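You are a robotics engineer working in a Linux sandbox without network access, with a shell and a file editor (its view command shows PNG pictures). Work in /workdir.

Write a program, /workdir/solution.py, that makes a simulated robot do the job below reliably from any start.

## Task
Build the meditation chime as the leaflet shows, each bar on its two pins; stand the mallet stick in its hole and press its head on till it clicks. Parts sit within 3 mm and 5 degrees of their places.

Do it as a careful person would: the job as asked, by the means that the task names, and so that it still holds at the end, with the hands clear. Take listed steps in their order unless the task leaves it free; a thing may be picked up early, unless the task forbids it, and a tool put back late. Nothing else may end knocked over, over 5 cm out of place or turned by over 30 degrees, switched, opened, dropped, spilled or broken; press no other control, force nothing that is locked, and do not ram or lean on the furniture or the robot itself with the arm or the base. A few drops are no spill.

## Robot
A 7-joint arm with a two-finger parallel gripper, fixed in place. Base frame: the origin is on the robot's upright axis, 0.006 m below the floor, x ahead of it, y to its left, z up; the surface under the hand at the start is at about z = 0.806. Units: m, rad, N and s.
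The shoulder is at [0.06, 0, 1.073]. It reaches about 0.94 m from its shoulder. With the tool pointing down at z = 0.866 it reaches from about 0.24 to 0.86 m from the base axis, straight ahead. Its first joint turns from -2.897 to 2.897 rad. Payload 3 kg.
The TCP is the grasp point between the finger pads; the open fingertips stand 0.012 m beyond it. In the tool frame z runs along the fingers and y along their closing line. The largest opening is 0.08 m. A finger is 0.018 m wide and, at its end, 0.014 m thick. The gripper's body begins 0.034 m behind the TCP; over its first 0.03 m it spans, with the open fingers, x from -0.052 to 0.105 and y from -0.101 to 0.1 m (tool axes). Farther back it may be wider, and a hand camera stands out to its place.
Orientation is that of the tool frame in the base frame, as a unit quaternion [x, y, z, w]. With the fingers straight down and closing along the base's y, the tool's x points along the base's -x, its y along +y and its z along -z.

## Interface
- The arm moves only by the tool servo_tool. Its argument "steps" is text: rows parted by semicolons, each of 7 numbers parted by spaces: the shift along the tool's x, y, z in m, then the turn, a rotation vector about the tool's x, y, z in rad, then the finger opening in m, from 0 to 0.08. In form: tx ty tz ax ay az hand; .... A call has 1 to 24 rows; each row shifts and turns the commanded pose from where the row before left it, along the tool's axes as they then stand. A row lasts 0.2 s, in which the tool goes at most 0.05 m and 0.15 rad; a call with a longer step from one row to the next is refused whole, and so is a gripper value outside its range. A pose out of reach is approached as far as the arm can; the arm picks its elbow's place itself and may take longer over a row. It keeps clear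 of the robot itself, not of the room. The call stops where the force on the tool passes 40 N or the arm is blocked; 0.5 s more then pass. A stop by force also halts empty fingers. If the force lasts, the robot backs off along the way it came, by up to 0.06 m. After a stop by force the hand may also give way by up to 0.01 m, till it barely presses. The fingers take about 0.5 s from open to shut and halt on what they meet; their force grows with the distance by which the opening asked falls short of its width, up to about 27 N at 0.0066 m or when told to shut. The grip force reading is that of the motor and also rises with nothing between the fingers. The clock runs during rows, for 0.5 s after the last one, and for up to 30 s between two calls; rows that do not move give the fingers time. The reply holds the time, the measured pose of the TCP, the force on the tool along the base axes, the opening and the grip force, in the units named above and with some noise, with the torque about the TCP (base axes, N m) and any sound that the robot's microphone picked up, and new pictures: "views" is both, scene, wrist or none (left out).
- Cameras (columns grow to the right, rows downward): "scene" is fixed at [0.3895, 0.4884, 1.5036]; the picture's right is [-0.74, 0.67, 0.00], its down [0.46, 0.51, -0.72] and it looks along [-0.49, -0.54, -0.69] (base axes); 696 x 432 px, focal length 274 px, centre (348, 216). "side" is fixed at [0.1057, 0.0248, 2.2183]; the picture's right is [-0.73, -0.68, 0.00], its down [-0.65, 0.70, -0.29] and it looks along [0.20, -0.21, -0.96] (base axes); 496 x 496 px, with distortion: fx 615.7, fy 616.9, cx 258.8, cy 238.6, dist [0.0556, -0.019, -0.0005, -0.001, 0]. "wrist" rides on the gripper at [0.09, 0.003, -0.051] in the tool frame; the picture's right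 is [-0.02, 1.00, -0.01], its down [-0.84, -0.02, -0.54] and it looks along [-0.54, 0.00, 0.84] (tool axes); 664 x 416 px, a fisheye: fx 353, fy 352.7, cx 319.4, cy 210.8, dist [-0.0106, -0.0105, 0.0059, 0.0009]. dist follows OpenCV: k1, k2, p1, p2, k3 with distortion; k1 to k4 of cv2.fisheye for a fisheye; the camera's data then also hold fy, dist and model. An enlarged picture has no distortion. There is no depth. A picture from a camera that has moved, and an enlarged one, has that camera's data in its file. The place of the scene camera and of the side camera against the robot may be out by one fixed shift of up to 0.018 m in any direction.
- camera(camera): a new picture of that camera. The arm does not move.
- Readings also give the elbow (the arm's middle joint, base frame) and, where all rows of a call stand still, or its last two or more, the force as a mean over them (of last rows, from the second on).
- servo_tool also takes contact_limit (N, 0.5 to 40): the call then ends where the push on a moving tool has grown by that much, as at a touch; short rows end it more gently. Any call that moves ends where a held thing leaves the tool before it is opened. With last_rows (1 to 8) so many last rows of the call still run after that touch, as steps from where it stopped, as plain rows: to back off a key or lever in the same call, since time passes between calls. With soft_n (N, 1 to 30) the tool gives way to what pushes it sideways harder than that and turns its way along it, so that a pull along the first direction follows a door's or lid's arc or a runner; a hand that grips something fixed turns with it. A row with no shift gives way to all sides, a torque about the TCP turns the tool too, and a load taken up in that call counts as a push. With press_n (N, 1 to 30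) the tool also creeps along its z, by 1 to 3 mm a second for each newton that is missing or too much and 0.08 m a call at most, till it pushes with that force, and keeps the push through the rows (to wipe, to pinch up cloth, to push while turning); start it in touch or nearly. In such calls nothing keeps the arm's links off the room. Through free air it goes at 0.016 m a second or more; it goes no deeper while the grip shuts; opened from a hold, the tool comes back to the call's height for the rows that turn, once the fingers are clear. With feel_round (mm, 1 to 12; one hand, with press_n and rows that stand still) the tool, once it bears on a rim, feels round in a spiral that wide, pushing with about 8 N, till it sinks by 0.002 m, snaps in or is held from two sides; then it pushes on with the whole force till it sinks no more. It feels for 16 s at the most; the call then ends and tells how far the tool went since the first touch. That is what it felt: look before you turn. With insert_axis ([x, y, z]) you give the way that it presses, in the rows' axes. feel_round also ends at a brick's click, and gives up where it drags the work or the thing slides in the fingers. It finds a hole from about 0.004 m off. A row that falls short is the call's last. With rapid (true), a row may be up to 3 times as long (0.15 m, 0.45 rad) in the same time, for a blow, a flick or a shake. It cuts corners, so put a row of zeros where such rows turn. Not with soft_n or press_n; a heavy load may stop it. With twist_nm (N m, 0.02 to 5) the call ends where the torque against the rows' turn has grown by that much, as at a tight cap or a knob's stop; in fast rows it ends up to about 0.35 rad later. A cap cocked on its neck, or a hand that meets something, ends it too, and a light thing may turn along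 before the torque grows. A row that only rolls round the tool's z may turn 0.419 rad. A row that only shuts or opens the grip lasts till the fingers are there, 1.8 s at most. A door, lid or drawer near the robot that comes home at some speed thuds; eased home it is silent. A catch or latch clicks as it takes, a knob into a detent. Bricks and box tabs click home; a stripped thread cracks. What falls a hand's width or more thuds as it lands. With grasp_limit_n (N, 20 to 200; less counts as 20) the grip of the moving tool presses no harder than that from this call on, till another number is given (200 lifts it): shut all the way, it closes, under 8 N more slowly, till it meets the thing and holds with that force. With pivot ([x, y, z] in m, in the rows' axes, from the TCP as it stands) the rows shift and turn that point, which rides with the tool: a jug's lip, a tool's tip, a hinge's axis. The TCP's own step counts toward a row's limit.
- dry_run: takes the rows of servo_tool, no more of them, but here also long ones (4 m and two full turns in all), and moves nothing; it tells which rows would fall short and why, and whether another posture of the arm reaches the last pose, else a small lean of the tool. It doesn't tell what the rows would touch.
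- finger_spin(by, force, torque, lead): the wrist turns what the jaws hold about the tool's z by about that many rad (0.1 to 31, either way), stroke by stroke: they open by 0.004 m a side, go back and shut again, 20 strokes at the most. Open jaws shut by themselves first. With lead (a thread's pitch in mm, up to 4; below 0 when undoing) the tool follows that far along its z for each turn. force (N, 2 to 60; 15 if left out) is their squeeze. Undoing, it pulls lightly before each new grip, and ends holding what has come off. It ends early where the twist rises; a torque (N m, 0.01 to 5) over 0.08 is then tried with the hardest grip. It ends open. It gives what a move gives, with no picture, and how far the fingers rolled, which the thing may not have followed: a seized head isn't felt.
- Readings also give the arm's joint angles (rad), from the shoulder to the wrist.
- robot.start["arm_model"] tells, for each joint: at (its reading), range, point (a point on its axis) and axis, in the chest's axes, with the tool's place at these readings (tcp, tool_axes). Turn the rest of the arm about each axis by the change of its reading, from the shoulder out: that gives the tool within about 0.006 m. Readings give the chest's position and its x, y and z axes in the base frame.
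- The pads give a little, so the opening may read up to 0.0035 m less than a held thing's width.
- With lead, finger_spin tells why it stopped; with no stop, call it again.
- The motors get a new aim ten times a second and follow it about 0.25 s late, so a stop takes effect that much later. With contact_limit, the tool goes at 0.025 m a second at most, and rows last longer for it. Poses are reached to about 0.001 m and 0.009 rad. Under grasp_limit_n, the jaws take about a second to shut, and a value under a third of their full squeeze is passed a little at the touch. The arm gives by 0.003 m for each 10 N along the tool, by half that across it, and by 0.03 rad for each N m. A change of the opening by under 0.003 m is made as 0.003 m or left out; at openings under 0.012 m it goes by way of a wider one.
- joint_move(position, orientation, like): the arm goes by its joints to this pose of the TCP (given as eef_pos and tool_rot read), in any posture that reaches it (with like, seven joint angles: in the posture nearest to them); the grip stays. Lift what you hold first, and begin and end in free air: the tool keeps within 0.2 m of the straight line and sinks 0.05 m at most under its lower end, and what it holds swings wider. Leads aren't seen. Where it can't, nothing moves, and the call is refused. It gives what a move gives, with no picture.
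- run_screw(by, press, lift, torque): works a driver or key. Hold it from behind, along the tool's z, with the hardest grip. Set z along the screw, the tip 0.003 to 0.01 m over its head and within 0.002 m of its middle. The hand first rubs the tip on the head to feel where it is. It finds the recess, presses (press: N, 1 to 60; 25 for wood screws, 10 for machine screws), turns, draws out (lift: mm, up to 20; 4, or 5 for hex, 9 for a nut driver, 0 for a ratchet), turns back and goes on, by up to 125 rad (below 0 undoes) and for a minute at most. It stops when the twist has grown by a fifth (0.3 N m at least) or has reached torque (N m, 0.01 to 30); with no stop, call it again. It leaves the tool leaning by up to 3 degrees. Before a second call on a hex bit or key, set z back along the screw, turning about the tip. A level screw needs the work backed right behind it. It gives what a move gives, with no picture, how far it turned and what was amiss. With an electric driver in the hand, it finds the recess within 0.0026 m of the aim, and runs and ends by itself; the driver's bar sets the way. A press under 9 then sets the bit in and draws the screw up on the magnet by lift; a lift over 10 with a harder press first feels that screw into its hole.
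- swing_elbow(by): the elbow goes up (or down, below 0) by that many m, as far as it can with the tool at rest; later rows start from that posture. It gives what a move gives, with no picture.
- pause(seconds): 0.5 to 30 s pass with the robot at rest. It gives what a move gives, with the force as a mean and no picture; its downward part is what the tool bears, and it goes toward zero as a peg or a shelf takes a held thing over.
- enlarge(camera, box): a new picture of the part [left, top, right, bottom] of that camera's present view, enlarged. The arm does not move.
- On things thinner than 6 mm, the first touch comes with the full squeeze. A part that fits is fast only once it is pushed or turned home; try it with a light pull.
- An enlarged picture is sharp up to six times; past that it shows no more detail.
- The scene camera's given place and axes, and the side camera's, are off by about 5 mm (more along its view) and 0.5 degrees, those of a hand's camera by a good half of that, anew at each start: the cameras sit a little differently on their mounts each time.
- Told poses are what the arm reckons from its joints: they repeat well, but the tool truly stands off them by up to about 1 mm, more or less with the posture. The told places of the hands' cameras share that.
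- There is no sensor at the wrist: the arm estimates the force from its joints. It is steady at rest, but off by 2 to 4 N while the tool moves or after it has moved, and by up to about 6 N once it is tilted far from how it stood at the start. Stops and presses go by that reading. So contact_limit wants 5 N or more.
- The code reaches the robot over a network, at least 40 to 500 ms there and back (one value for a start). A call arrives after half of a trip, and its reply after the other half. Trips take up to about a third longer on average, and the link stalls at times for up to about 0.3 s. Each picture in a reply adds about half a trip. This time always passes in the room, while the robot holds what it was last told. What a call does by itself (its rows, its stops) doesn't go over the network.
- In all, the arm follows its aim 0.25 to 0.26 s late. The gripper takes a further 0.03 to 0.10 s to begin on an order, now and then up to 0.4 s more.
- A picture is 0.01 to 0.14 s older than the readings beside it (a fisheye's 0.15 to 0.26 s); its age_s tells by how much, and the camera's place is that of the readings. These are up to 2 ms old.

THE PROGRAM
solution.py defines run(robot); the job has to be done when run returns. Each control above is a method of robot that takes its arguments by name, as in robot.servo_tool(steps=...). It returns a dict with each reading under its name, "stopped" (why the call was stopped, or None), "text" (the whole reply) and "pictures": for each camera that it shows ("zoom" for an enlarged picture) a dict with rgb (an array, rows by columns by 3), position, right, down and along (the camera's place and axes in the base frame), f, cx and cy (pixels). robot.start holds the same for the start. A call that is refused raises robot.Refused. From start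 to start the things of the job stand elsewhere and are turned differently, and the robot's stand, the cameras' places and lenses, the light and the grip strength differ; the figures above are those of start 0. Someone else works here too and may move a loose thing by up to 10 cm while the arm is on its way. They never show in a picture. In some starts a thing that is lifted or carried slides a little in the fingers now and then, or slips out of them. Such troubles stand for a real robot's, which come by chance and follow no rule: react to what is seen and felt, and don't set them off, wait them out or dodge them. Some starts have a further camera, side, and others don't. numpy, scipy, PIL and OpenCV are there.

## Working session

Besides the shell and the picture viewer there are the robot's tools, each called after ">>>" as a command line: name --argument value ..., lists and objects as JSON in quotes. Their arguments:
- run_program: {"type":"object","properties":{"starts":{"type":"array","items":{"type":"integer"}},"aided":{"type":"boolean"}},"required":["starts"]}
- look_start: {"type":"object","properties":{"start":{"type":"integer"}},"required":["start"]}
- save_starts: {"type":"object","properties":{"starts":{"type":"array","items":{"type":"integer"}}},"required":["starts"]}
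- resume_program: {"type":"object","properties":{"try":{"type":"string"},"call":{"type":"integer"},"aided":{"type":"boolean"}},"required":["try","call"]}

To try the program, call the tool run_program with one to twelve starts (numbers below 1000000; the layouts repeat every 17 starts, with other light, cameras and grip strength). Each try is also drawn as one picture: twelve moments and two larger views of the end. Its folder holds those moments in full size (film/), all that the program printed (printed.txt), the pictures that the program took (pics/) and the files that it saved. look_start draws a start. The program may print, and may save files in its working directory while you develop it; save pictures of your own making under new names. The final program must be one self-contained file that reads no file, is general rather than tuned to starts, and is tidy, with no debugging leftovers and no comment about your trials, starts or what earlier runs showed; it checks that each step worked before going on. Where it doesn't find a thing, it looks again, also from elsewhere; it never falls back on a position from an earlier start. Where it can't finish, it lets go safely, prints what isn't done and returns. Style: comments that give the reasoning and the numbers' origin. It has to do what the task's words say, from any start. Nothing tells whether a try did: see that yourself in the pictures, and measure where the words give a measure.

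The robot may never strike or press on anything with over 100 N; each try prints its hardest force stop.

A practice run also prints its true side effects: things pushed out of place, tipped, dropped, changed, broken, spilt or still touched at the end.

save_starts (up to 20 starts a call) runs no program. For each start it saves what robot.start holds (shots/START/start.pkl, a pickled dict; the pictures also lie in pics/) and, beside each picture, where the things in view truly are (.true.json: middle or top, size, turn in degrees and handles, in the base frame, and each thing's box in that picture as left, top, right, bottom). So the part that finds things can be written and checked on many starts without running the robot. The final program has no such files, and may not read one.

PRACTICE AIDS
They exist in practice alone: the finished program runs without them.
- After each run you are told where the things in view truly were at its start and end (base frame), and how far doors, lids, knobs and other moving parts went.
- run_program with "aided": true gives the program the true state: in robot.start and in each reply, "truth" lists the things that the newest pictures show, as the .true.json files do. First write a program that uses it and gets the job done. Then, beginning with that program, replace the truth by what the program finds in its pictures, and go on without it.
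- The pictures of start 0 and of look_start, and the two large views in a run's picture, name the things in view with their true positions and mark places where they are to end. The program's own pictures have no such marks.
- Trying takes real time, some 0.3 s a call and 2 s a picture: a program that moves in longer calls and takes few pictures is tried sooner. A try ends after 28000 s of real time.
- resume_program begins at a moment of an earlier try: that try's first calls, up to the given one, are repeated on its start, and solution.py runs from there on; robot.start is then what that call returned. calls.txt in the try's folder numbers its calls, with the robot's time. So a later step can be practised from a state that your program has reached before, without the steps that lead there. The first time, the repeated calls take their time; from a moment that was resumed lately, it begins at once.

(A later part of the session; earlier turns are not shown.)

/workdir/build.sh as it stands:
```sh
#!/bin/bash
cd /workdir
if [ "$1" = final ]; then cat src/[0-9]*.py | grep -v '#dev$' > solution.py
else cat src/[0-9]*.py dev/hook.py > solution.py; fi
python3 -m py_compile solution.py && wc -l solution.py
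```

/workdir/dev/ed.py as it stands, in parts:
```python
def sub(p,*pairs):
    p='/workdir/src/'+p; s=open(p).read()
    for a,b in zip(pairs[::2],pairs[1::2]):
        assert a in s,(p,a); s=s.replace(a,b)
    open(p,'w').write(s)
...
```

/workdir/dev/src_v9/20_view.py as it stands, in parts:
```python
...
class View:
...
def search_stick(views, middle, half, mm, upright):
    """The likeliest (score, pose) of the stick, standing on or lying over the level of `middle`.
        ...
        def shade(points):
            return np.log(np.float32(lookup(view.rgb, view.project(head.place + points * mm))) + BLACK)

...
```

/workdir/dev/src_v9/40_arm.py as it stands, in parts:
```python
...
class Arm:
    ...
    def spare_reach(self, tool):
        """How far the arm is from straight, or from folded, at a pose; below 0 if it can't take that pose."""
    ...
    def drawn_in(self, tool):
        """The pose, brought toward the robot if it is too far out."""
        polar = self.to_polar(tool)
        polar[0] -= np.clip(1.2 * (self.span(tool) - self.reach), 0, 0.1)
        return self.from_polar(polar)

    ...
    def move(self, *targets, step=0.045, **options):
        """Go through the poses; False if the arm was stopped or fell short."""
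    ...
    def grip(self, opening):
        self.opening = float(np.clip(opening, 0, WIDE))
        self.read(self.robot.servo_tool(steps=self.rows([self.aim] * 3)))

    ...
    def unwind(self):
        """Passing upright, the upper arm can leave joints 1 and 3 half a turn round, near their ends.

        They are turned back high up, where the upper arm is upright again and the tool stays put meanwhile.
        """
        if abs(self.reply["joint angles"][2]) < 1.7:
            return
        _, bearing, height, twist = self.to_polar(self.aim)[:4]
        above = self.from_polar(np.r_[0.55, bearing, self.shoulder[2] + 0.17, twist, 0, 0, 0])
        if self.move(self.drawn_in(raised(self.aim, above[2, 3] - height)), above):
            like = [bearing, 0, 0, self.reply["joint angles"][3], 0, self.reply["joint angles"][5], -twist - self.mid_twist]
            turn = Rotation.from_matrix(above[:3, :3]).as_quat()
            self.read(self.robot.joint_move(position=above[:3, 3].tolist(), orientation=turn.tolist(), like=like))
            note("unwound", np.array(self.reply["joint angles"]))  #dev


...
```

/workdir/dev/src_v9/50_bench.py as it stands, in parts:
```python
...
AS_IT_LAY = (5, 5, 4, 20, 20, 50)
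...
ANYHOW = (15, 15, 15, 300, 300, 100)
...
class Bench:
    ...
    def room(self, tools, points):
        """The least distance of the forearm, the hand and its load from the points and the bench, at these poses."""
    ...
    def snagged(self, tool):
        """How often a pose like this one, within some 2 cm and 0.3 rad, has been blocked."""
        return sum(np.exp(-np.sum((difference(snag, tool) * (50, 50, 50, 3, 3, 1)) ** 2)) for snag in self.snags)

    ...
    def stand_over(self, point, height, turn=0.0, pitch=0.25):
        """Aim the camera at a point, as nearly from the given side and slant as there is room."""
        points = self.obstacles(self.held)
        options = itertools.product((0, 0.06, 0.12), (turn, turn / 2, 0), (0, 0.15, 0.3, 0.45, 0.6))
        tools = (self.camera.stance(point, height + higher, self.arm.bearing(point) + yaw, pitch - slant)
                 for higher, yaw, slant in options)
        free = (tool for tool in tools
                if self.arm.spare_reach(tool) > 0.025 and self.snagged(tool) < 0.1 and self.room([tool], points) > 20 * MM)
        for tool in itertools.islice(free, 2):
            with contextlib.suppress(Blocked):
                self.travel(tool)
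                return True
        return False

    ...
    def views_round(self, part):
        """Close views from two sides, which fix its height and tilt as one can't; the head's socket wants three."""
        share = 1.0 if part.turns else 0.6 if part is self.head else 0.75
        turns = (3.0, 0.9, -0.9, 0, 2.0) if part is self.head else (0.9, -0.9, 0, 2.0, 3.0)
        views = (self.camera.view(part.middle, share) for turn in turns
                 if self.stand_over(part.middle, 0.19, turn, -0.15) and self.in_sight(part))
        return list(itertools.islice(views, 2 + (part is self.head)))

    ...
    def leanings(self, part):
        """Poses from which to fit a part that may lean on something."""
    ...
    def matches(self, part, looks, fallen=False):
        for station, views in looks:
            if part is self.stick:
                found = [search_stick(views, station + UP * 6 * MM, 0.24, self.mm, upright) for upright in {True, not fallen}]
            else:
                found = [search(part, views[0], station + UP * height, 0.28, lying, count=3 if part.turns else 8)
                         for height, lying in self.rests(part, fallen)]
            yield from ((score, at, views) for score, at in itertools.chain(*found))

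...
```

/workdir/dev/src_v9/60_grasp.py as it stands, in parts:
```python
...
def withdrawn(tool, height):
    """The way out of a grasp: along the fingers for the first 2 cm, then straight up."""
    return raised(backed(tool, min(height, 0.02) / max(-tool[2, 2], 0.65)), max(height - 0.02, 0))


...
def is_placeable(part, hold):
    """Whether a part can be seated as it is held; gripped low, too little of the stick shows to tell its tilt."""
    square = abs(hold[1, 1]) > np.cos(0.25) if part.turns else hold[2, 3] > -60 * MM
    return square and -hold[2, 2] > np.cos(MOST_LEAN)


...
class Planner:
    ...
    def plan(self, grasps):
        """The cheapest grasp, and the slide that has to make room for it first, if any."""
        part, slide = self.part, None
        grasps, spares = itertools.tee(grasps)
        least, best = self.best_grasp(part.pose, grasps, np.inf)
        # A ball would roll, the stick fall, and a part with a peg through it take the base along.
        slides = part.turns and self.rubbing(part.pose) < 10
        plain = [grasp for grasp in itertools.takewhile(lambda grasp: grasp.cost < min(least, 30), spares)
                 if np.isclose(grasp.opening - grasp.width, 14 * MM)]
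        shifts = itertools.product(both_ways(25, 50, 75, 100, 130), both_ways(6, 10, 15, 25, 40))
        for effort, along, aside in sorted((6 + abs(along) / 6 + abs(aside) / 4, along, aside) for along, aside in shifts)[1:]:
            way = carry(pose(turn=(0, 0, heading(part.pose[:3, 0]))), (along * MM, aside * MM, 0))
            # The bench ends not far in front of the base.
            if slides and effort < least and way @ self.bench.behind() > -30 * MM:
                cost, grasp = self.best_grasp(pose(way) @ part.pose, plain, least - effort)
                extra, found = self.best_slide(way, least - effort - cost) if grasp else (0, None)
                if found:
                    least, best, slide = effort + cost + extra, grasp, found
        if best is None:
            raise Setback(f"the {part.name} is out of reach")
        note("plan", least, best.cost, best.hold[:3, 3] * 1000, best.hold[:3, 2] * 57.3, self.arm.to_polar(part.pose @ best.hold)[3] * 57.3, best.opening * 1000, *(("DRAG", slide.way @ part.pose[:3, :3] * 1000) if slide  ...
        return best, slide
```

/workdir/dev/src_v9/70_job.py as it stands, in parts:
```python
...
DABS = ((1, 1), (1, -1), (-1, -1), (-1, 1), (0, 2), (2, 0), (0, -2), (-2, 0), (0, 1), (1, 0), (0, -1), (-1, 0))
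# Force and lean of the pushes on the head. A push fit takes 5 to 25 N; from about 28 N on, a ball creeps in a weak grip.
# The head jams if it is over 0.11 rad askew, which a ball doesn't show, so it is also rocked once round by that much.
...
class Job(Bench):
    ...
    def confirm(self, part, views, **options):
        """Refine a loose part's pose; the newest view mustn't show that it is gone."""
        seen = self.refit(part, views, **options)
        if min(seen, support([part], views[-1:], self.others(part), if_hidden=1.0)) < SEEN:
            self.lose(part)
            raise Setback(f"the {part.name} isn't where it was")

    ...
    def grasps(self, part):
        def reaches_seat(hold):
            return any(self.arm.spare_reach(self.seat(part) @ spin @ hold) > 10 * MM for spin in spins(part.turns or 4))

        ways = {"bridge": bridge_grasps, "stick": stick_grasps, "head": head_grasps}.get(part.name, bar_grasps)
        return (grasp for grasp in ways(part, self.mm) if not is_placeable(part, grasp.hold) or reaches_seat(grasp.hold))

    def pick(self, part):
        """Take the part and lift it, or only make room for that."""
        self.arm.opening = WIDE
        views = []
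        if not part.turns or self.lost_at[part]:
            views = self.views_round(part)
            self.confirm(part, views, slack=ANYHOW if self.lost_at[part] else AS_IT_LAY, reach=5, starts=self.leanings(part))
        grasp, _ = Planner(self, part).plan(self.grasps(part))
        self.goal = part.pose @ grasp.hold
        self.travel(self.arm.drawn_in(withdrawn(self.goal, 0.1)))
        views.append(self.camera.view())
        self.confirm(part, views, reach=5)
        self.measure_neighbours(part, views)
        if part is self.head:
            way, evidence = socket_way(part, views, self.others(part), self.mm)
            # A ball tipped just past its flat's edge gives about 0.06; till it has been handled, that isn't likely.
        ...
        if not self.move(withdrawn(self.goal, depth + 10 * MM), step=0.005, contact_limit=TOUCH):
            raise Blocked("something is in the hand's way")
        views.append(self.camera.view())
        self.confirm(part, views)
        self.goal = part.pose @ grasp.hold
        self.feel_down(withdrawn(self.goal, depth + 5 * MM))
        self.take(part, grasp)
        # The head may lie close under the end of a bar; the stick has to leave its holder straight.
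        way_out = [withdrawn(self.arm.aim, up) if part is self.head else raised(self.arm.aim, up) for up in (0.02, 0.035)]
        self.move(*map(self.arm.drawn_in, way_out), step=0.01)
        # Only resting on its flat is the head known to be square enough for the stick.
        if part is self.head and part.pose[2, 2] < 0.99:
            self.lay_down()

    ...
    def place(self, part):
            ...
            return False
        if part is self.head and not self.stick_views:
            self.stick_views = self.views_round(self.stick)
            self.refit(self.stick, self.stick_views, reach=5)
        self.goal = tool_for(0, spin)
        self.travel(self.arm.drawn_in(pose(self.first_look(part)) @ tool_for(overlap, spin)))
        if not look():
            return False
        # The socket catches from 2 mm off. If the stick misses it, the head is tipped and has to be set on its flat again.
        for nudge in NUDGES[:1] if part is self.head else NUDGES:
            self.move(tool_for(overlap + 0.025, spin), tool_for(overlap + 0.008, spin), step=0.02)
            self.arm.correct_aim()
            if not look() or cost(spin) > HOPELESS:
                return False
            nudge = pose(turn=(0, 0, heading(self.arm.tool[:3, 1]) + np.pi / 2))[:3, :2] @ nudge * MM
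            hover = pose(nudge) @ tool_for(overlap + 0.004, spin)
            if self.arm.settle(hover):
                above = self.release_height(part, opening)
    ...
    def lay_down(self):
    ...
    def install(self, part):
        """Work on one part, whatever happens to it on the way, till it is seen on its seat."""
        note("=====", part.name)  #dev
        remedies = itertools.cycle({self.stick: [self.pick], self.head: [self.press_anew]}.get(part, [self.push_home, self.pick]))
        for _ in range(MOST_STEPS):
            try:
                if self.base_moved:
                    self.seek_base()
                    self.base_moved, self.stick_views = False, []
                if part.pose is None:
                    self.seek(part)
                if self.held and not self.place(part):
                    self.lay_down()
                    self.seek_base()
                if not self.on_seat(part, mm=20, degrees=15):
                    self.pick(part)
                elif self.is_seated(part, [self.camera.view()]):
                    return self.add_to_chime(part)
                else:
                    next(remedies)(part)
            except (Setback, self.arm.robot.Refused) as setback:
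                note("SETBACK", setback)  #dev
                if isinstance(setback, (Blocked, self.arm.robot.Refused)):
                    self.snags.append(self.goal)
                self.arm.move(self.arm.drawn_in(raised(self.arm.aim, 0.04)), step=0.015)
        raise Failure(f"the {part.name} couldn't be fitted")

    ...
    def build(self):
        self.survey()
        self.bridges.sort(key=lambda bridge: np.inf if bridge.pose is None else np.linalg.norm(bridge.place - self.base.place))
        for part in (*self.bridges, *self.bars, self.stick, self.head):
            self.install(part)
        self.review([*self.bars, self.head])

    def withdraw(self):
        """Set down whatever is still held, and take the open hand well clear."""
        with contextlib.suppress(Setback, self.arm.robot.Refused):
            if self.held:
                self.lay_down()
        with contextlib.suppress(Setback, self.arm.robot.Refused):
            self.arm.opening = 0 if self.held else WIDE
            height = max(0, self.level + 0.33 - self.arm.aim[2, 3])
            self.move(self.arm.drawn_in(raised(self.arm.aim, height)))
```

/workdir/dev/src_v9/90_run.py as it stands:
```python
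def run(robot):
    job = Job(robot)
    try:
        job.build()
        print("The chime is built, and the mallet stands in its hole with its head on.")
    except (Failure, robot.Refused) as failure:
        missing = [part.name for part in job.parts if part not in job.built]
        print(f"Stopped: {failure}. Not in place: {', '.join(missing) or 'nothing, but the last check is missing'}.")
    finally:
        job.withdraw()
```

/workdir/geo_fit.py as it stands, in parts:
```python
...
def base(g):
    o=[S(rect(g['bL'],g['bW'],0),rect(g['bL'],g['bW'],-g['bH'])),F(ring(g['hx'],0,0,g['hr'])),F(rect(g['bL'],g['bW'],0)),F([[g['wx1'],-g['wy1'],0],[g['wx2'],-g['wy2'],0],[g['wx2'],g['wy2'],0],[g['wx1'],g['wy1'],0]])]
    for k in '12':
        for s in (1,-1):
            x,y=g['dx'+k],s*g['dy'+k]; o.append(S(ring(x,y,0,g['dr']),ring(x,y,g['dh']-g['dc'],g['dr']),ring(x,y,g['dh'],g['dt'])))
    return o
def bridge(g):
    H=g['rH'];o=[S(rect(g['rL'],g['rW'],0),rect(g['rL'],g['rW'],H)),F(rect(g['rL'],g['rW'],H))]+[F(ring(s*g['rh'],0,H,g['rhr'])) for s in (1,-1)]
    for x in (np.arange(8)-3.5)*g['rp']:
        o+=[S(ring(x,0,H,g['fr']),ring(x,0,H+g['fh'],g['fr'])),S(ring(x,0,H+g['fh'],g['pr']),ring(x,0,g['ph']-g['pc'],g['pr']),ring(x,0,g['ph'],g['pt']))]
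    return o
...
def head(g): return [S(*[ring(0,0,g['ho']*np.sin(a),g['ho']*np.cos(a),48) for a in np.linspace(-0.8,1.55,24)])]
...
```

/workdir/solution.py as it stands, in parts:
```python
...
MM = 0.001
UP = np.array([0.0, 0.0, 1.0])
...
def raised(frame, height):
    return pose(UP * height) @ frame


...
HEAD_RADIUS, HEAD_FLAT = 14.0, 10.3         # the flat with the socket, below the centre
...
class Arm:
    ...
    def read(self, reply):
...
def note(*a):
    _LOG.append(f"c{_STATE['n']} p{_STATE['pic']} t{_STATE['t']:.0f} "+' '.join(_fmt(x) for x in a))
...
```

```bash
cd /workdir; grep -v '#dev$' src/20_view.py
```

```text
# ---------------------------------------------------------------------------
# Measuring in the hand camera's pictures
# ---------------------------------------------------------------------------

GAMMA = 2.2     # of the pictures' brightness scale
BLACK = 25      # added to a brightness, it keeps the grain in dark areas from counting as edges


def told_pose(picture):
    axes = np.column_stack([picture["right"], picture["down"], picture["along"]])
    return pose(picture["position"], Rotation.from_matrix(axes).as_matrix())


def lookup(image, pixels):
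    return cv2.remap(image, np.float32(pixels), None, cv2.INTER_LINEAR, borderMode=cv2.BORDER_REPLICATE)


def square_grid(frame, half, cell):
    steps = np.arange(-half, half, cell)
    return carry(frame, np.stack([*np.meshgrid(steps, steps), np.zeros((len(steps),) * 2)], axis=-1))


class View:
    """An enlarged picture (it has no distortion), with the hand as it then stood."""

    def __init__(self, picture, mount_error, hand):
        self.rgb = np.ascontiguousarray(picture["rgb"], np.uint8)
        self.light = np.float32(self.rgb) ** GAMMA
        self.f = picture["f"]
        self.centre = np.array([picture["cx"], picture["cy"]]) - 0.5
        self.told = told_pose(picture)
        self.pose = self.told @ mount_error
        self.hand = hand

    @property
    def eye(self):
        return self.pose[:3, 3]

    def project(self, points):
        local = (points - self.eye) @ self.pose[:3, :3]
        return local[..., :2] / np.maximum(local[..., 2:], MM) * self.f + self.centre

    def free(self):
        """The pixels that are inside the picture and beside the hand, by 15 mrad or more."""
        free = np.zeros(self.rgb.shape[:2], np.uint8)
        free[5:-5, 5:-5] = 1
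        for solid in self.hand.solids[:5]:
            hull = cv2.convexHull(np.int32(self.project(carry(self.hand.pose, solid))))
            cv2.fillConvexPoly(free, hull, 0)
            cv2.polylines(free, [hull], True, 0, int(0.03 * self.f))
        return free > 0

    def shows(self, points):
        pixels = np.clip(np.int32(self.project(points)), 0, np.array(self.free.shape[::-1]) - 1)
        return self.free[pixels[..., 1], pixels[..., 0]]

    def on_plane(self, frame, half, cell):
        """The picture laid onto a square in a frame's xy plane, and where it is valid."""
        points = square_grid(frame, half, cell)
        cell_pixels = cell * self.f / np.linalg.norm(frame[:3, 3] - self.eye)
        smooth = cv2.GaussianBlur(self.rgb, (0, 0), max(0.4 * cell_pixels, 0.3))
        return lookup(smooth, self.project(points)), self.shows(points), points


def nearest_edges(view, points, tangents, reach, tint):
    """For each outline point, the likeliest edge across the outline within about `reach`.

    Gives the direction across, the edge's offset along it, a weight from 0 to 1 and
    the length that a pixel covers there.
    """
    across = unit(np.cross(tangents, points - view.eye))
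    along = np.cross(unit(points - view.eye), across)
    pixels = view.project(points)
    per_across, per_along = ((view.project(points + 1e-4 * way) - pixels) / 1e-4 for way in (across, along))
    pixel = 1 / np.linalg.norm(per_across, axis=1)
    reach = np.maximum(reach, 1.2 * pixel)[:, None]
    step = np.maximum(reach / 3, pixel[:, None])
    ticks = np.arange(-10, 11)
    line = pixels[:, None] + (per_across * step)[:, None] * ticks[:, None]
    light = np.mean([lookup(view.light, line + (per_along * step * k)[:, None]) for k in (-1, -0.5, 0, 0.5, 1)], axis=0)
    # Blur spreads the light evenly, so an edge is where the light changes fastest.
    # Its contrast, a difference of logarithms, is alike in light and shade.
    slope, contrast = (np.linalg.norm((profile[:, 2:] - profile[:, :-2]) @ tint, axis=2) for profile in (
        light / (light.mean(axis=1, keepdims=True) + BLACK ** GAMMA), np.log(light ** (1 / GAMMA) + BLACK)))
    before, here, after, contrast = slope[:, :-2], slope[:, 1:-1], slope[:, 2:], contrast[:, 1:-1]
    vertex = np.clip(0.5 * (before - after) / np.minimum(before - 2 * here + after, -1e-9), -1, 1)
    offsets = (ticks[2:-2] + vertex) * step
    # Wood grain has contrasts of about 0.1, the parts' outlines of 0.3 and more.
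    strength = (here > before) * (here >= after) * contrast ** 2 / (contrast ** 2 + 0.15 ** 2)
    likelihood = strength * np.exp(-0.5 * (offsets / reach) ** 2)
    best = np.arange(len(points)), likelihood.argmax(axis=1)
    return across, offsets[best], likelihood[best] ** 2 / (likelihood.sum(axis=1) + 0.01), pixel


def visible_outline(parts, view, others):
    """The parts' outline where the view can see it, in the first part's frame."""
    outlines = [part.outline(view.eye) for part in parts]
    points, tangents = (np.vstack([outline[k] for outline in outlines]) for k in (0, 1))
    shapes = np.concatenate([outline[2] + 100 * k for k, outline in enumerate(outlines)])
    local = carry(inverse(parts[0].pose), points)
    seen = view.shows(points) & (local[:, 2] > parts[0].hem)
    for part in (*parts, *others):
        seen[seen] = ~part.hides(points[seen], view.eye)
    return local[seen], tangents[seen] @ parts[0].pose[:3, :3], shapes[seen]


def place_parts(parts, new_pose):
    """Put the first part at a pose and take the others along."""
    for part in parts[1:]:
        offset = difference(parts[0].pose, part.pose)
        part.pose = new_pose @ pose(offset[:3], offset[3:])
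    parts[0].pose = new_pose


def support(parts, views, others=(), if_hidden=0.0):
    """How much of the outline lies on edges, from 0 to 1; holes and pins count like bodies."""
    shares = []
    for view in views:
        points, tangents, shapes = visible_outline(parts, view, others)
        if len(points) >= 10:
            frame, reach = parts[0].pose, (0.4 if view is views[-1] else 0.8) * MM
            weight = nearest_edges(view, carry(frame, points), tangents @ frame[:3, :3].T, reach, parts[0].tint)[2]
            shares += [(np.mean(weight[shapes == s] > 0.25), min(np.sum(shapes == s), 40))
                       for s in np.unique(shapes)]
    return float(np.average([s[0] for s in shares], weights=[s[1] for s in shares])) if shares else if_hidden


def draw_to_edges(parts, views, slack, others, reaches):
    """Move the parts, as one body, onto the edges found within ever smaller reaches (mm)."""
    start = parts[0].pose
    # The seventh unknown is how much thinner or fatter blur and shading make a thing look.
    stiffness = 1 / (np.r_[slack, 0.2] * MM) ** 2
    for reach in np.array(reaches) * MM:
        outlines = [(view, *visible_outline(parts, view, others)[:2]) for view in views]
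        frame = parts[0].pose
        for _ in range(4):
            matrix, vector = np.diag(stiffness), stiffness * np.r_[difference(frame, start), 0]
            for view, points, tangents in outlines:
                if len(points) < 10:
                    continue
                across, offset, weight, pixel = nearest_edges(
                    view, carry(frame, points), tangents @ frame[:3, :3].T, reach, parts[0].tint)
                # A round thing's outline is too short to tell its distance.
                sight = unit(points * parts[0].core - carry(inverse(frame), view.eye))
                across = np.cross(np.cross(sight, across @ frame[:3, :3]), sight)
                slopes = np.column_stack([across, np.cross(points, across), np.ones(len(points))])
                # Neighbouring points err together: a view counts as 60 free measurements.
                weight = weight * min(1, 60 / len(points)) / ((reach / 3) ** 2 + (pixel / 3) ** 2)
                grip, pull = slopes.T @ (slopes * weight[:, None]), slopes.T @ (weight * offset)
                # The arm's reckoning shifts by some 0.4 mm between postures. The hand is where
                # the last view was taken, so the others may give by that much.
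                give = grip[:, :3] @ np.linalg.inv(grip[:3, :3] + np.eye(3) / (0.4 * MM) ** 2) * (view is not views[-1])
                matrix += grip - give @ grip[:3]
                vector += pull - give @ pull[:3]
            change = np.linalg.solve(matrix, vector)
            frame = frame @ pose(change[:3], change[3:6])
        place_parts(parts, frame)


def fit(parts, views, slack, others=(), reach=3, starts=(), possible=lambda part: True):
    """Fit the parts to the views, from their pose and then from the other starts; gives the support.

    `slack` is how far the first part may be expected to shift (mm) and turn (mrad) along its
    own axes, `reach` how far its outline may be off (mm). A wide reach can catch an edge of
    the background, so a narrow one is tried first.
    """
    wide = [step for step in (8, 5, 3, 1.5, 0.7, 0.35) if step <= reach]
    best, best_pose = 0.0, parts[0].pose
    trials = [(best_pose, wide[-2:], 0.97)] + [(start, wide, 0.9) for start in (best_pose, *starts)]
    for start, reaches, enough in trials:
        place_parts(parts, start)
        draw_to_edges(parts, views, slack, others, reaches)
        seen = support(parts, views, others)
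        if seen > best + 0.025 and possible(parts[0]):
            best, best_pose = seen, parts[0].pose
        if best > enough:
            break
    place_parts(parts, best_pose)
    return best


def paint_likeness(rgb, paint):
    hue, saturation, value = cv2.split(cv2.cvtColor(np.float32(rgb / 255), cv2.COLOR_RGB2HSV))
    if paint == "white":
        return np.clip((0.4 - saturation) / 0.15, 0, 1) * np.clip((value / np.median(value) - 0.7) / 0.2, 0, 1)
    centre, play, least = paint
    off = np.degrees(wrap(np.radians(hue - centre)))
    return np.exp(-(off / play) ** 4) * np.clip((saturation - least) / 0.2 + 0.5, 0, 1)


def edge_field(rgb, tint=np.eye(3)):
    """Edge directions, squared as complex numbers so that it doesn't matter which side is darker."""
    log = np.log(np.float32(rgb) + BLACK) @ tint
    slope = (cv2.Sobel(log, -1, 1, 0) + 1j * cv2.Sobel(log, -1, 0, 1)) / 4
    return (slope ** 2).sum(axis=2) / ((abs(slope) ** 2).sum(axis=2) + 0.2 ** 2)


def peaks(score, places, count):
    """Indices of the best scores that are at least 14 mm apart."""
    for _ in range(count):
        best = np.unravel_index(score.argmax(), score.shape)
        yield best
        score = np.where(np.linalg.norm(places - places[best], axis=-1) < 14 * MM, -1, score)


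def search(part, view, middle, half, lying=np.eye(4), cell=2 * MM, count=3):
    """The likeliest (score, pose) of a part whose origin is about level with `middle`.

    The outline from above is matched, in every turn, against the picture laid onto that level.
    """
    rgb, valid, places = view.on_plane(pose(middle), half, cell)
    edges = valid * edge_field(rgb, part.tint)
    paint = valid * paint_likeness(rgb, part.paint) if part.paint else None
    if part.paint and paint.sum() * cell ** 2 < (12 * MM) ** 2:
        return []

    model = copy.copy(part)
    model.pose = lying
    points, tangents, _ = model.outline(10 * UP)
    seen = ~model.hides(points, 10 * UP)
    points, normals = points[seen] @ (1, 1j, 0) / cell, unit(tangents[seen, :2]) @ (1j, -1)
    weights = np.ones(len(points))
    if lying[2, 2] < 0.9 and not part.paint:
        # On its side, a bridge differs from any long edge only by the edges across it: at its pins, but not beside them.
        across, aside = normals.real ** 2 > 0.5, PITCH * MM / 4 / cell
        points = np.r_[points, points[across] - aside, points[across] + aside]
        normals = np.r_[normals, normals[across], normals[across]]
        weights = np.r_[1 + 2 * across, np.full(2 * across.sum(), -1.5)] * len(points) / np.sum(1 + 2 * across)

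    size = fft.next_fast_len(len(rgb) + int(abs(points).max()))

    def spectrum(at, values):
        stencil = np.zeros((size, size), np.complex64)
        np.add.at(stencil, (np.int32(at.imag.round()) % size, np.int32(at.real.round()) % size), values)
        return fft.fft2(stencil).conj() / len(at)

    edges = fft.fft2(np.complex64(edges), (size, size))
    paint = fft.fft2(np.complex64(paint), (size, size)) if part.paint else None
    turns = part.turns if lying[2, 2] > 0.9 else 1
    angles = np.arange(0, 2 * np.pi / turns, 1.6 / abs(points).max()) if turns else [0.0]
    score, turn = np.full(valid.shape, -1.0), np.zeros(valid.shape)
    for angle in angles:
        spin = np.exp(1j * angle)
        match = edges * spectrum(points * spin, (normals * spin) ** 2 * weights)
        if part.paint:
            # The paint has to fill the outline, and to end soon outside it.
            inner = np.r_[points * 0.85, points * 0.4]
            outer = points * (1 + 4 / abs(points.real).max()) + 1j * points.imag * 0.8 * (turns > 0)
            match = match / 2 + paint * (spectrum(inner * spin, 1) - spectrum(outer * spin, 0.7)) / 2
        match = fft.ifft2(match).real[:len(rgb), :len(rgb)]
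        turn[match > score] = angle
        score = np.maximum(score, match)
    return [(score[best], pose(places[best], (0, 0, turn[best])) @ lying) for best in peaks(score, places, count)]


def stick_likeness(views, joints, ways, shaft, mm):
    """How well the views show the sleeve ending at the joints, and that many mm of shaft along the ways.

    A rail has two such sides, and a board's border such a change from black to wood; only the stick has both.
    """
    # The rest of the sleeve may be hidden in the holder.
    marks = np.arange(-31.5, shaft, 9)
    total, count = 0, 0
    for view in views:
        smooth = cv2.GaussianBlur(view.rgb, (0, 0), 1)
        # Wood lies on wood and black on dark, so faint edges have to count.
        edges = edge_field(smooth, 3 * np.eye(3))
        edges, shade = np.float32(np.dstack([edges.real, edges.imag])), np.log(np.float32(smooth.max(axis=2)) + BLACK)
        across = unit(np.cross(ways, joints - view.eye))
        normal = -(unit(view.project(joints + ways * MM) - view.project(joints)) @ (1, -1j)) ** 2
        samples = []
        for mark in marks:
            axis, radius = joints + ways * mark * mm, (SLEEVE_RADIUS if mark < 0 else SHAFT_RADIUS) * mm
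            sides = [(lookup(edges, view.project(axis + side * across)) @ (1, 1j) * normal).real
                     for side in (-radius, radius)]
            samples.append((np.minimum(*sides).clip(0), lookup(shade, view.project(axis)), view.shows(axis)))
        sides, shades, shown = map(np.array, zip(*samples))
        wood, black = shown & (marks > 0)[:, None, None], shown & (marks < 0)[:, None, None]
        outline = np.sqrt(np.prod([sides.sum(0, where=part) / part.sum(0).clip(4) for part in (wood, black)], axis=0))
        step = shades.min(0, where=wood, initial=9) - shades.max(0, where=black, initial=0)
        two_toned = step.clip(0) / (shades.max(0, where=shown, initial=0) - shades.min(0) + 0.15).clip(0.15)
        total, count = total + 2.5 * outline * two_toned * shown.mean(0), count + shown.mean(0)
    return total / np.maximum(count, len(views) / 2)


def search_stick(views, middle, half, mm, upright):
    """The likeliest (score, pose) of the stick, standing on or lying over the level of `middle`.

    Standing or leaning, it has no fixed outline from above, so it is looked up in the pictures themselves.
    """
    shaft = STICK_LENGTH - SLEEVE_LENGTH

    def best_of(joints, ways, views, length):
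        joints, ways = np.broadcast_arrays(joints, unit(ways))
        lowest = joints[..., 2] + np.minimum(ways[..., 2] * shaft, -ways[..., 2] * SLEEVE_LENGTH) * mm
        score = stick_likeness(views, joints, ways, length, mm) * (lowest > middle[2] - 12 * MM)
        rows = np.argsort(-score.max(axis=1))[:60, None]
        return (values[rows, score.argmax(axis=1)[rows]] for values in (score, joints, ways))

    if upright:
        joints = square_grid(pose(middle + UP * SLEEVE_LENGTH * mm), half, 2 * MM)
        score, joints, ways = best_of(joints, UP, views, shaft)
    else:
        # It is first tried level, from the sharpest changes in one view; then swung aside, then along the sight.
        rgb, valid, places = views[0].on_plane(pose(middle), half, 2 * MM)
        change = valid * cv2.morphologyEx(np.log(np.float32(rgb[..., 0]) + BLACK), cv2.MORPH_GRADIENT, np.ones((3, 3)))
        ways = Rotation.from_rotvec(np.outer(np.arange(63) * 0.1, UP)).apply((1, 0, 0))
        _, joints, ways = best_of(places[change > np.percentile(change, 88)][:, None], ways, views[:1], 35)
        sight = unit(views[0].eye - joints)
        aside = unit(np.cross(sight, ways))
        shifts, leans = np.mgrid[-1.4:1.4:5j, -0.085:0.085:15j].reshape(2, -1, 1)
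        _, joints, ways = best_of(joints + shifts * MM * aside, ways + leans * aside, views[:1], 60)
        sight = unit(views[0].eye - joints)
        shifts, leans = np.mgrid[-15:120:28j, -1.1:1.1:33j].reshape(2, -1, 1)
        score, joints, ways = best_of(joints + shifts * MM * sight, ways + np.tan(leans) * sight, views, shaft)
    # The more poses are tried, the better the best look-alike.
    least = 0.45 if upright else 0.8
    return [(score[best] / least / 2, pointing(joints[best] + ways[best] * shaft * mm, ways[best]))
            for best in peaks(score, joints, 3) if score[best] > least]


def socket_way(head, views, others, mm):
    """The likeliest way for the head's flat to face, and the evidence for it.

    That is the share of the outline that the flat cuts off, summed over the views, and a
    third more for a full view of the dark socket. Neither shows while it rests on the flat.
    """
    ways = unit(np.random.default_rng(0).normal(size=(4000, 3)))
    step, skin, evidence = 0.25, head.skin(), np.zeros(len(ways))
    radii = np.arange(0, HEAD_RADIUS + 2, step)[:, None]
    for view in views:
        def shade(points):
            return np.log(np.float32(lookup(view.rgb, view.project(head.place + points * mm))) + BLACK)

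        if not view.shows(skin).all() or any(other.hides(skin, view.eye).any() for other in others):
            continue
        sight = unit(head.place - view.eye)
        spokes = carry(pointing((0, 0, 0), -sight), ring(0, 0, 0, 1, count=72))
        contrast = np.sum(((shade(spokes[:, None] * (radii + 0.5)) - shade(spokes[:, None] * (radii - 0.5))) @ head.tint) ** 2, axis=2)
        edges = cv2.dilate(contrast / (contrast + 0.2 ** 2), np.ones((1, 5)))
        # Along each spoke, the outline lies where a ray leaves the ball just as it passes the flat's plane.
        outward, slant = ways @ spokes.T, ways @ sight[:, None]
        cut = np.arccos(np.minimum(1, HEAD_FLAT / HEAD_RADIUS / np.hypot(outward, slant))) - np.arctan2(abs(slant), outward)
        outline = np.int32(np.round(HEAD_RADIUS * np.cos(cut.clip(0)) / step))
        evidence += np.mean(edges[np.arange(72), outline] - edges[:, round(HEAD_RADIUS / step)], axis=1)
        across = unit(np.cross(ways, sight))[:, None] * np.array([-1.8, 1.8, -0.5, 0, 0.5])[:, None]
        red = shade(ways[:, None] * HEAD_FLAT + across * SOCKET_RADIUS)[..., 0]
        darkness = np.clip(red[:, :2].min(axis=1) - red[:, 2:].max(axis=1), 0, 0.4) - 0.1
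        evidence += darkness * (-slant[:, 0]).clip(0)
    return ways[evidence.argmax()], evidence.max()


def stereo_points(first, second, middle, half):
    """Points on whatever stands on the bench, from two views side by side.

    Laid onto the bench's plane, the two pictures differ only by a shift along their
    baseline, which grows with a thing's height.
    """
    cell = 1.25 * MM
    frame = pose(middle, (0, 0, heading(second.eye - first.eye)))
    (left, left_valid, places), (right, right_valid, _) = (v.on_plane(frame, half, cell) for v in (first, second))
    right = np.uint8(np.clip(right * (left[left_valid].mean(0) / right[right_valid].mean(0)), 0, 255))
    matcher = cv2.StereoSGBM_create(-4, 80, 5, P1=300, P2=2400, disp12MaxDiff=1, uniquenessRatio=12,
                                    speckleWindowSize=400, speckleRange=1, mode=cv2.STEREO_SGBM_MODE_HH)
    pad = ((0, 0), (80, 4), (0, 0))
    shift = matcher.compute(np.pad(left, pad), np.pad(right, pad))[:, 80:-4] / 16
    rows, columns = np.indices(shift.shape)
    left_valid, right_valid = (cv2.erode(np.uint8(v), np.ones((7, 7))) > 0 for v in (left_valid, right_valid))
    good = left_valid & right_valid[rows, np.clip(columns - np.int32(shift), 0, len(left) - 1)] & (shift > 0)
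    good[1::2] = good[:, 1::2] = False
    share = shift[good] * cell / (shift[good] * cell + np.linalg.norm(second.eye - first.eye))
    return places[good] + (first.eye - places[good]) * share[:, None]


def board_points(view, middle, half, base, loads):
    """Points on the felt boards, level with `middle`, that the loads lie on, and on their rails."""
    def grown(mask, cells):
        change = cv2.dilate if cells > 0 else cv2.erode
        return change(np.uint8(mask), np.ones((2 * abs(cells) + 1,) * 2)) > 0

    rgb, valid, places = view.on_plane(pose(middle), half, 2 * MM)
    behind = [part.hides(places.reshape(-1, 3), view.eye).reshape(valid.shape) for part in (base, *loads)]
    covered, bare = np.any(behind, axis=0) & ~behind[0], valid & ~np.any(behind, axis=0)
    # Grey felt has about a quarter of the bench's warmth, wood in shadow over a half.
    warmth = rgb @ (2.0, 0, -1)
    dark = warmth < 0.42 * np.percentile(warmth[valid], 80)
    felt = grown(grown(bare & dark, -2), 2)
    # The loads join up the patches of felt that they and the rails divide.
    patches = cv2.connectedComponents(np.uint8(felt | grown(covered, 2)))[1]
    boards = np.zeros(valid.shape, np.uint8)
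    for patch in np.intersect1d(patches[covered], patches[felt]):
        cv2.fillConvexPoly(boards, cv2.convexHull(cv2.findNonZero(np.uint8(felt & (patches == patch)))), 1)
    rails = places[grown(boards, -3) & grown(bare & ~dark, -1)]
    rails += (view.eye - rails) * (RAIL_HEIGHT - BOARD_HEIGHT) * MM / (view.eye - middle)[2]
    # A wooden rim, one cell wide, runs round the felt.
    return np.vstack([places[grown(boards, 1)], rails])
```

```bash
cd /workdir && ./build.sh final && awk 'length>120 {print NR": "length}' solution.py | tr '\n' ' '; cat > dev/lint.py <<'EOF'
import ast, re, collections, builtins, symtable
src=open('/workdir/solution.py').read()
t=ast.parse(src)
names=collections.Counter(re.findall(r'[A-Za-z_]\w*', re.sub(r'#.*','',src)))
for n in ast.walk(t):
    if isinstance(n,(ast.FunctionDef,ast.ClassDef)) and names[n.name]<2 and not n.name.startswith('__'): print('unused def',n.name)
    if isinstance(n,(ast.Import,ast.ImportFrom)):
        for a in n.names:
            if names[a.asname or a.name]<2: print('unused import',a.name)
loads=collections.Counter(n.attr for n in ast.walk(t) if isinstance(n,ast.Attribute) and isinstance(n.ctx,ast.Load))
for n in ast.walk(t):
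    if isinstance(n,ast.Attribute) and isinstance(n.ctx,ast.Store) and not loads[n.attr]: print('attr never read',n.attr,n.lineno)
gl={n.id for n in ast.walk(t) if isinstance(n,ast.Name) and isinstance(n.ctx,ast.Load)}
for s in t.body:
    if isinstance(s,ast.Assign):
        for n in ast.walk(s.targets[0]):
            if isinstance(n,ast.Name) and n.id not in gl: print('unused const',n.id)
for f in ast.walk(t):
    if isinstance(f,ast.FunctionDef):
        L={n.id for n in ast.walk(f) if isinstance(n,ast.Name) and isinstance(n.ctx,ast.Load)}
        for n in ast.walk(f):
            if isinstance(n,ast.Name) and isinstance(n.ctx,ast.Store) and n.id not in L and n.id!='_': print('unused local',f.name,n.id)
        for a in f.args.args:
            if a.arg not in L: print('unused arg',f.name,a.arg)
top=symtable.symtable(src,'s','exec'); defined={s.get_name() for s in top.get_symbols() if s.is_assigned() or s.is_imported() or s.is_namespace()}
def walk(tb):
    for s in tb.get_symbols():
        if s.is_global() and s.get_name() not in defined and not hasattr(builtins,s.get_name()): print('undefined',tb.get_name(),s.get_name())
    for c in tb.get_children(): walk(c)
walk(top)
EOF
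echo; python3 dev/lint.py; grep -n -i -E "\b(start [0-9]|run [0-9]|trial|truth|debug|open\()" solution.py
```

```text
2088 solution.py
546: 121 661: 135 665: 124 919: 124 1070: 123 1232: 121 1319: 126 1580: 127 1602: 121 1706: 121 1714: 125 1744: 122 1832: 123 1978: 121 2028: 130 2063: 127 
unused def run
undefined top self
491:    trials = [(best_pose, wide[-2:], 0.97)] + [(start, wide, 0.9) for start in (best_pose, *starts)]
492:    for start, reaches, enough in trials:
```

```bash
cd /workdir && cat > /tmp/tidy.py <<'EOF'
import sys; sys.path.insert(0,'dev')
from ed import *
sub('20_view.py',
"        # On its side, a bridge differs from any long edge only by the edges across it: at its pins, but not beside them.",
"        # On its side, a bridge differs from any long edge only by the edges across it: at its pins, not beside them.",
"""        contrast = np.sum(((shade(spokes[:, None] * (radii + 0.5)) - shade(spokes[:, None] * (radii - 0.5))) @ head.tint) ** 2, axis=2)
""",
"""        inner, outer = (shade(spokes[:, None] * (radii + side)) for side in (-0.5, 0.5))
        contrast = np.sum(((outer - inner) @ head.tint) ** 2, axis=2)
""",
"""        cut = np.arccos(np.minimum(1, HEAD_FLAT / HEAD_RADIUS / np.hypot(outward, slant))) - np.arctan2(abs(slant), outward)
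""",
"""        cut = np.arccos(np.minimum(1, HEAD_FLAT / HEAD_RADIUS / np.hypot(outward, slant)))
        cut -= np.arctan2(abs(slant), outward)
""",
"    trials = [(best_pose","    attempts = [(best_pose",
"enough in trials:","enough in attempts:")
sub('40_arm.py',
"""            like = [bearing, 0, 0, self.reply["joint angles"][3], 0, self.reply["joint angles"][5], -twist - self.mid_twist]
""",
"""            joints = self.reply["joint angles"]
            like = [bearing, 0, 0, joints[3], 0, joints[5], -twist - self.mid_twist]
""")
sub('50_bench.py',
"""        free = (tool for tool in tools
                if self.arm.spare_reach(tool) > 0.025 and self.snagged(tool) < 0.1 and self.room([tool], points) > 20 * MM)
""",
"""        free = (tool for tool in tools if self.arm.spare_reach(tool) > 0.025
                and self.snagged(tool) < 0.1 and self.room([tool], points) > 20 * MM)
""",
"""        \"\"\"A colour cast can shift red, orange and yellow by half the step between them, so they are matched as a set.\"\"\"""",
"""        \"\"\"Match red, orange and yellow as a set: a colour cast can shift them by half the step between them.\"\"\"""",
"""                found = [search_stick(views, station + UP * 6 * MM, 0.24, self.mm, upright) for upright in {True, not fallen}]
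""",
"""                found = [search_stick(views, station + UP * 6 * MM, 0.24, self.mm, upright)
                         for upright in {True, not fallen}]
""")
sub('60_grasp.py',
"""        for effort, along, aside in sorted((6 + abs(along) / 6 + abs(aside) / 4, along, aside) for along, aside in shifts)[1:]:
""",
"""        shifts = sorted((6 + abs(along) / 6 + abs(aside) / 4, along, aside) for along, aside in shifts)
        for effort, along, aside in shifts[1:]:
""")
sub('70_job.py',
"# Force and lean of the pushes on the head. A push fit takes 5 to 25 N; from about 28 N on, a ball creeps in a weak grip.",
"# Force and lean of the pushes on the head. A push fit takes 5 to 25 N; above 28 N, a ball creeps in a weak grip.",
"""        return (grasp for grasp in ways(part, self.mm) if not is_placeable(part, grasp.hold) or reaches_seat(grasp.hold))
""",
"""        return (grasp for grasp in ways(part, self.mm)
                if not is_placeable(part, grasp.hold) or reaches_seat(grasp.hold))
""",
"""            views = self.views_round(part)
            self.confirm(part, views, slack=ANYHOW if self.lost_at[part] else AS_IT_LAY, reach=5, starts=self.leanings(part))
""",
"""            views, slack = self.views_round(part), ANYHOW if self.lost_at[part] else AS_IT_LAY
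            self.confirm(part, views, slack=slack, reach=5, starts=self.leanings(part))
""",
"""        way_out = [withdrawn(self.arm.aim, up) if part is self.head else raised(self.arm.aim, up) for up in (0.02, 0.035)]
        self.move(*map(self.arm.drawn_in, way_out), step=0.01)
""",
"""        lifted = withdrawn if part is self.head else raised
        self.move(*(self.arm.drawn_in(lifted(self.arm.aim, up)) for up in (0.02, 0.035)), step=0.01)
""",
"""        # The socket catches from 2 mm off. If the stick misses it, the head is tipped and has to be set on its flat again.
""",
"""        # The socket catches from 2 mm off. If the stick misses it, the head is tipped and has to be set down anew.
""",
"""        \"\"\"From afar, a bar's free fit errs too much. Tied to its seat, it fits by 0.9, or by 0.8 at most if 4 mm off.\"\"\"""",
"""        \"\"\"From afar, a bar's free fit errs too much. Tied to its seat, it fits by 0.9, or under 0.8 if 4 mm off.\"\"\"""",
"""        remedies = itertools.cycle({self.stick: [self.pick], self.head: [self.press_anew]}.get(part, [self.push_home, self.pick]))
""",
"""        special = {self.stick: [self.pick], self.head: [self.press_anew]}
        remedies = itertools.cycle(special.get(part, [self.push_home, self.pick]))
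""",
"""        self.bridges.sort(key=lambda bridge: np.inf if bridge.pose is None else np.linalg.norm(bridge.place - self.base.place))
""",
"""        # The bridges are alike. Taking the nearer one first leaves more room for the other.
        self.bridges.sort(key=lambda bridge: np.inf if bridge.pose is None
                          else np.linalg.norm(bridge.place - self.base.place))
""",
"""        with contextlib.suppress(Setback, self.arm.robot.Refused):
            if self.held:
                self.lay_down()
""",
"""        # After a blocked way, another one is chosen.
        for _ in range(3):
            with contextlib.suppress(Setback, self.arm.robot.Refused):
                if self.held:
                    self.lay_down()
""")
EOF
python3 /tmp/tidy.py && ./build.sh final && awk 'length>120 {print NR": "length}' solution.py; python3 dev/lint.py; cat dev/hook.py | head -70 | cut -c1-160
```

```text
2099 solution.py
unused def run
undefined top self

# ---- dev hook ----
import pickle, time, traceback, os
_LOG=[]; _CALLS=[]; _TRUTH={}; _STATE={'n':0,'pic':0,'t':0}
def _fmt(x):
    if isinstance(x,(float,np.floating)): return f'{x:.2f}'
    if isinstance(x,np.ndarray): return '['+' '.join(f'{v:.1f}' for v in x.ravel())+']'
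    return str(x)
def note(*a):
    _LOG.append(f"c{_STATE['n']} p{_STATE['pic']} t{_STATE['t']:.0f} "+' '.join(_fmt(x) for x in a))
def truth_error(part):
    T=_STATE.get('truth_all')
    if not T: return ''
    key={'bridge':'pin bridge','stick':'mallet stick','head':'mallet head','base':'chime base'}.get(part.name,'chime bar')
    c=carry(part.pose,(part.corners.min(0)+part.corners.max(0))/2)
    L=[c-t['centre'] for t in T if t['name']==key and 'centre' in t]
    return 'truth err '+_fmt(min(L,key=np.linalg.norm)*1000) if L else ''
class _Spy:
    def __init__(s,robot): s.r=robot; s.start=robot.start; s.Refused=robot.Refused; _STATE['truth_all']=list(robot.start.get('truth',[]))
    def __getattr__(s,name):
        def call(**kw):
            try: r=getattr(s.r,name)(**kw)
            except s.Refused as e:
                note('REFUSED',name,e); _CALLS.append((name,kw,str(e))); raise
            _STATE['n']+=1; _STATE['t']=r.get('time',_STATE['t'])
            if r.get('pictures'): _STATE['pic']+=1
            if r.get('truth'): _STATE['truth_all']=(list(r['truth'])+_STATE['truth_all'])[:400]
            q=dict(r); q['pictures']={k:{a:b for a,b in v.items() if a!='rgb'} for k,v in (r.get('pictures') or {}).items()}
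            _CALLS.append((name,kw,q))
            extra={k:v for k,v in r.items() if k not in ('stopped','text','time','eef_pos','tool_rot','force','moment','finger_gap','finger_force','joint angles
            if (extra and name!='swing_elbow') or (r.get('stopped') and 'as was asked' not in r['stopped']): note('  >',name,r.get('stopped'),extra,r.get('force
            return r
        return call
_run=run
def run(robot):
    t0=time.process_time()
    try: _run(_Spy(robot))
    except Exception:
        note(traceback.format_exc()); print(traceback.format_exc()[-120:])
    note('cpu',time.process_time()-t0)
    if not os.environ.get('REPLAY'):
        open('log.txt','w').write('\n'.join(_LOG)+'\n')
        st=dict(robot.start); st['pictures']={k:v for k,v in st['pictures'].items() if k=='wrist'}
        pickle.dump((st,_CALLS),open('calls.pkl','wb'))
```

```bash
cd /workdir && python3 - <<'EOF'
import sys; sys.path.insert(0,'dev')
from ed import *
s=open('src/90_run.py').read()
if 'ValueError' not in s:
    sub('90_run.py',"""    except (Failure, robot.Refused) as failure:
""","""    except (Failure, robot.Refused, ValueError, cv2.error) as failure:
        # The last two come from a measurement that has nothing to work on.
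""")
EOF
./build.sh final && tail -14 solution.py && python3 dev/lint.py && rm -rf dev/src_v10 && cp -r src dev/src_v10; grep -c "note(" solution.py
```

```text
2100 solution.py
            self.move(self.arm.drawn_in(raised(self.arm.aim, height)))


def run(robot):
    job = Job(robot)
    try:
        job.build()
        print("The chime is built, and the mallet stands in its hole with its head on.")
    except (Failure, robot.Refused, ValueError, cv2.error) as failure:
        # The last two come from a measurement that has nothing to work on.
        missing = [part.name for part in job.parts if part not in job.built]
        print(f"Stopped: {failure}. Not in place: {', '.join(missing) or 'nothing, but the last check is missing'}.")
    finally:
        job.withdraw()
unused def run
undefined top self
0
```

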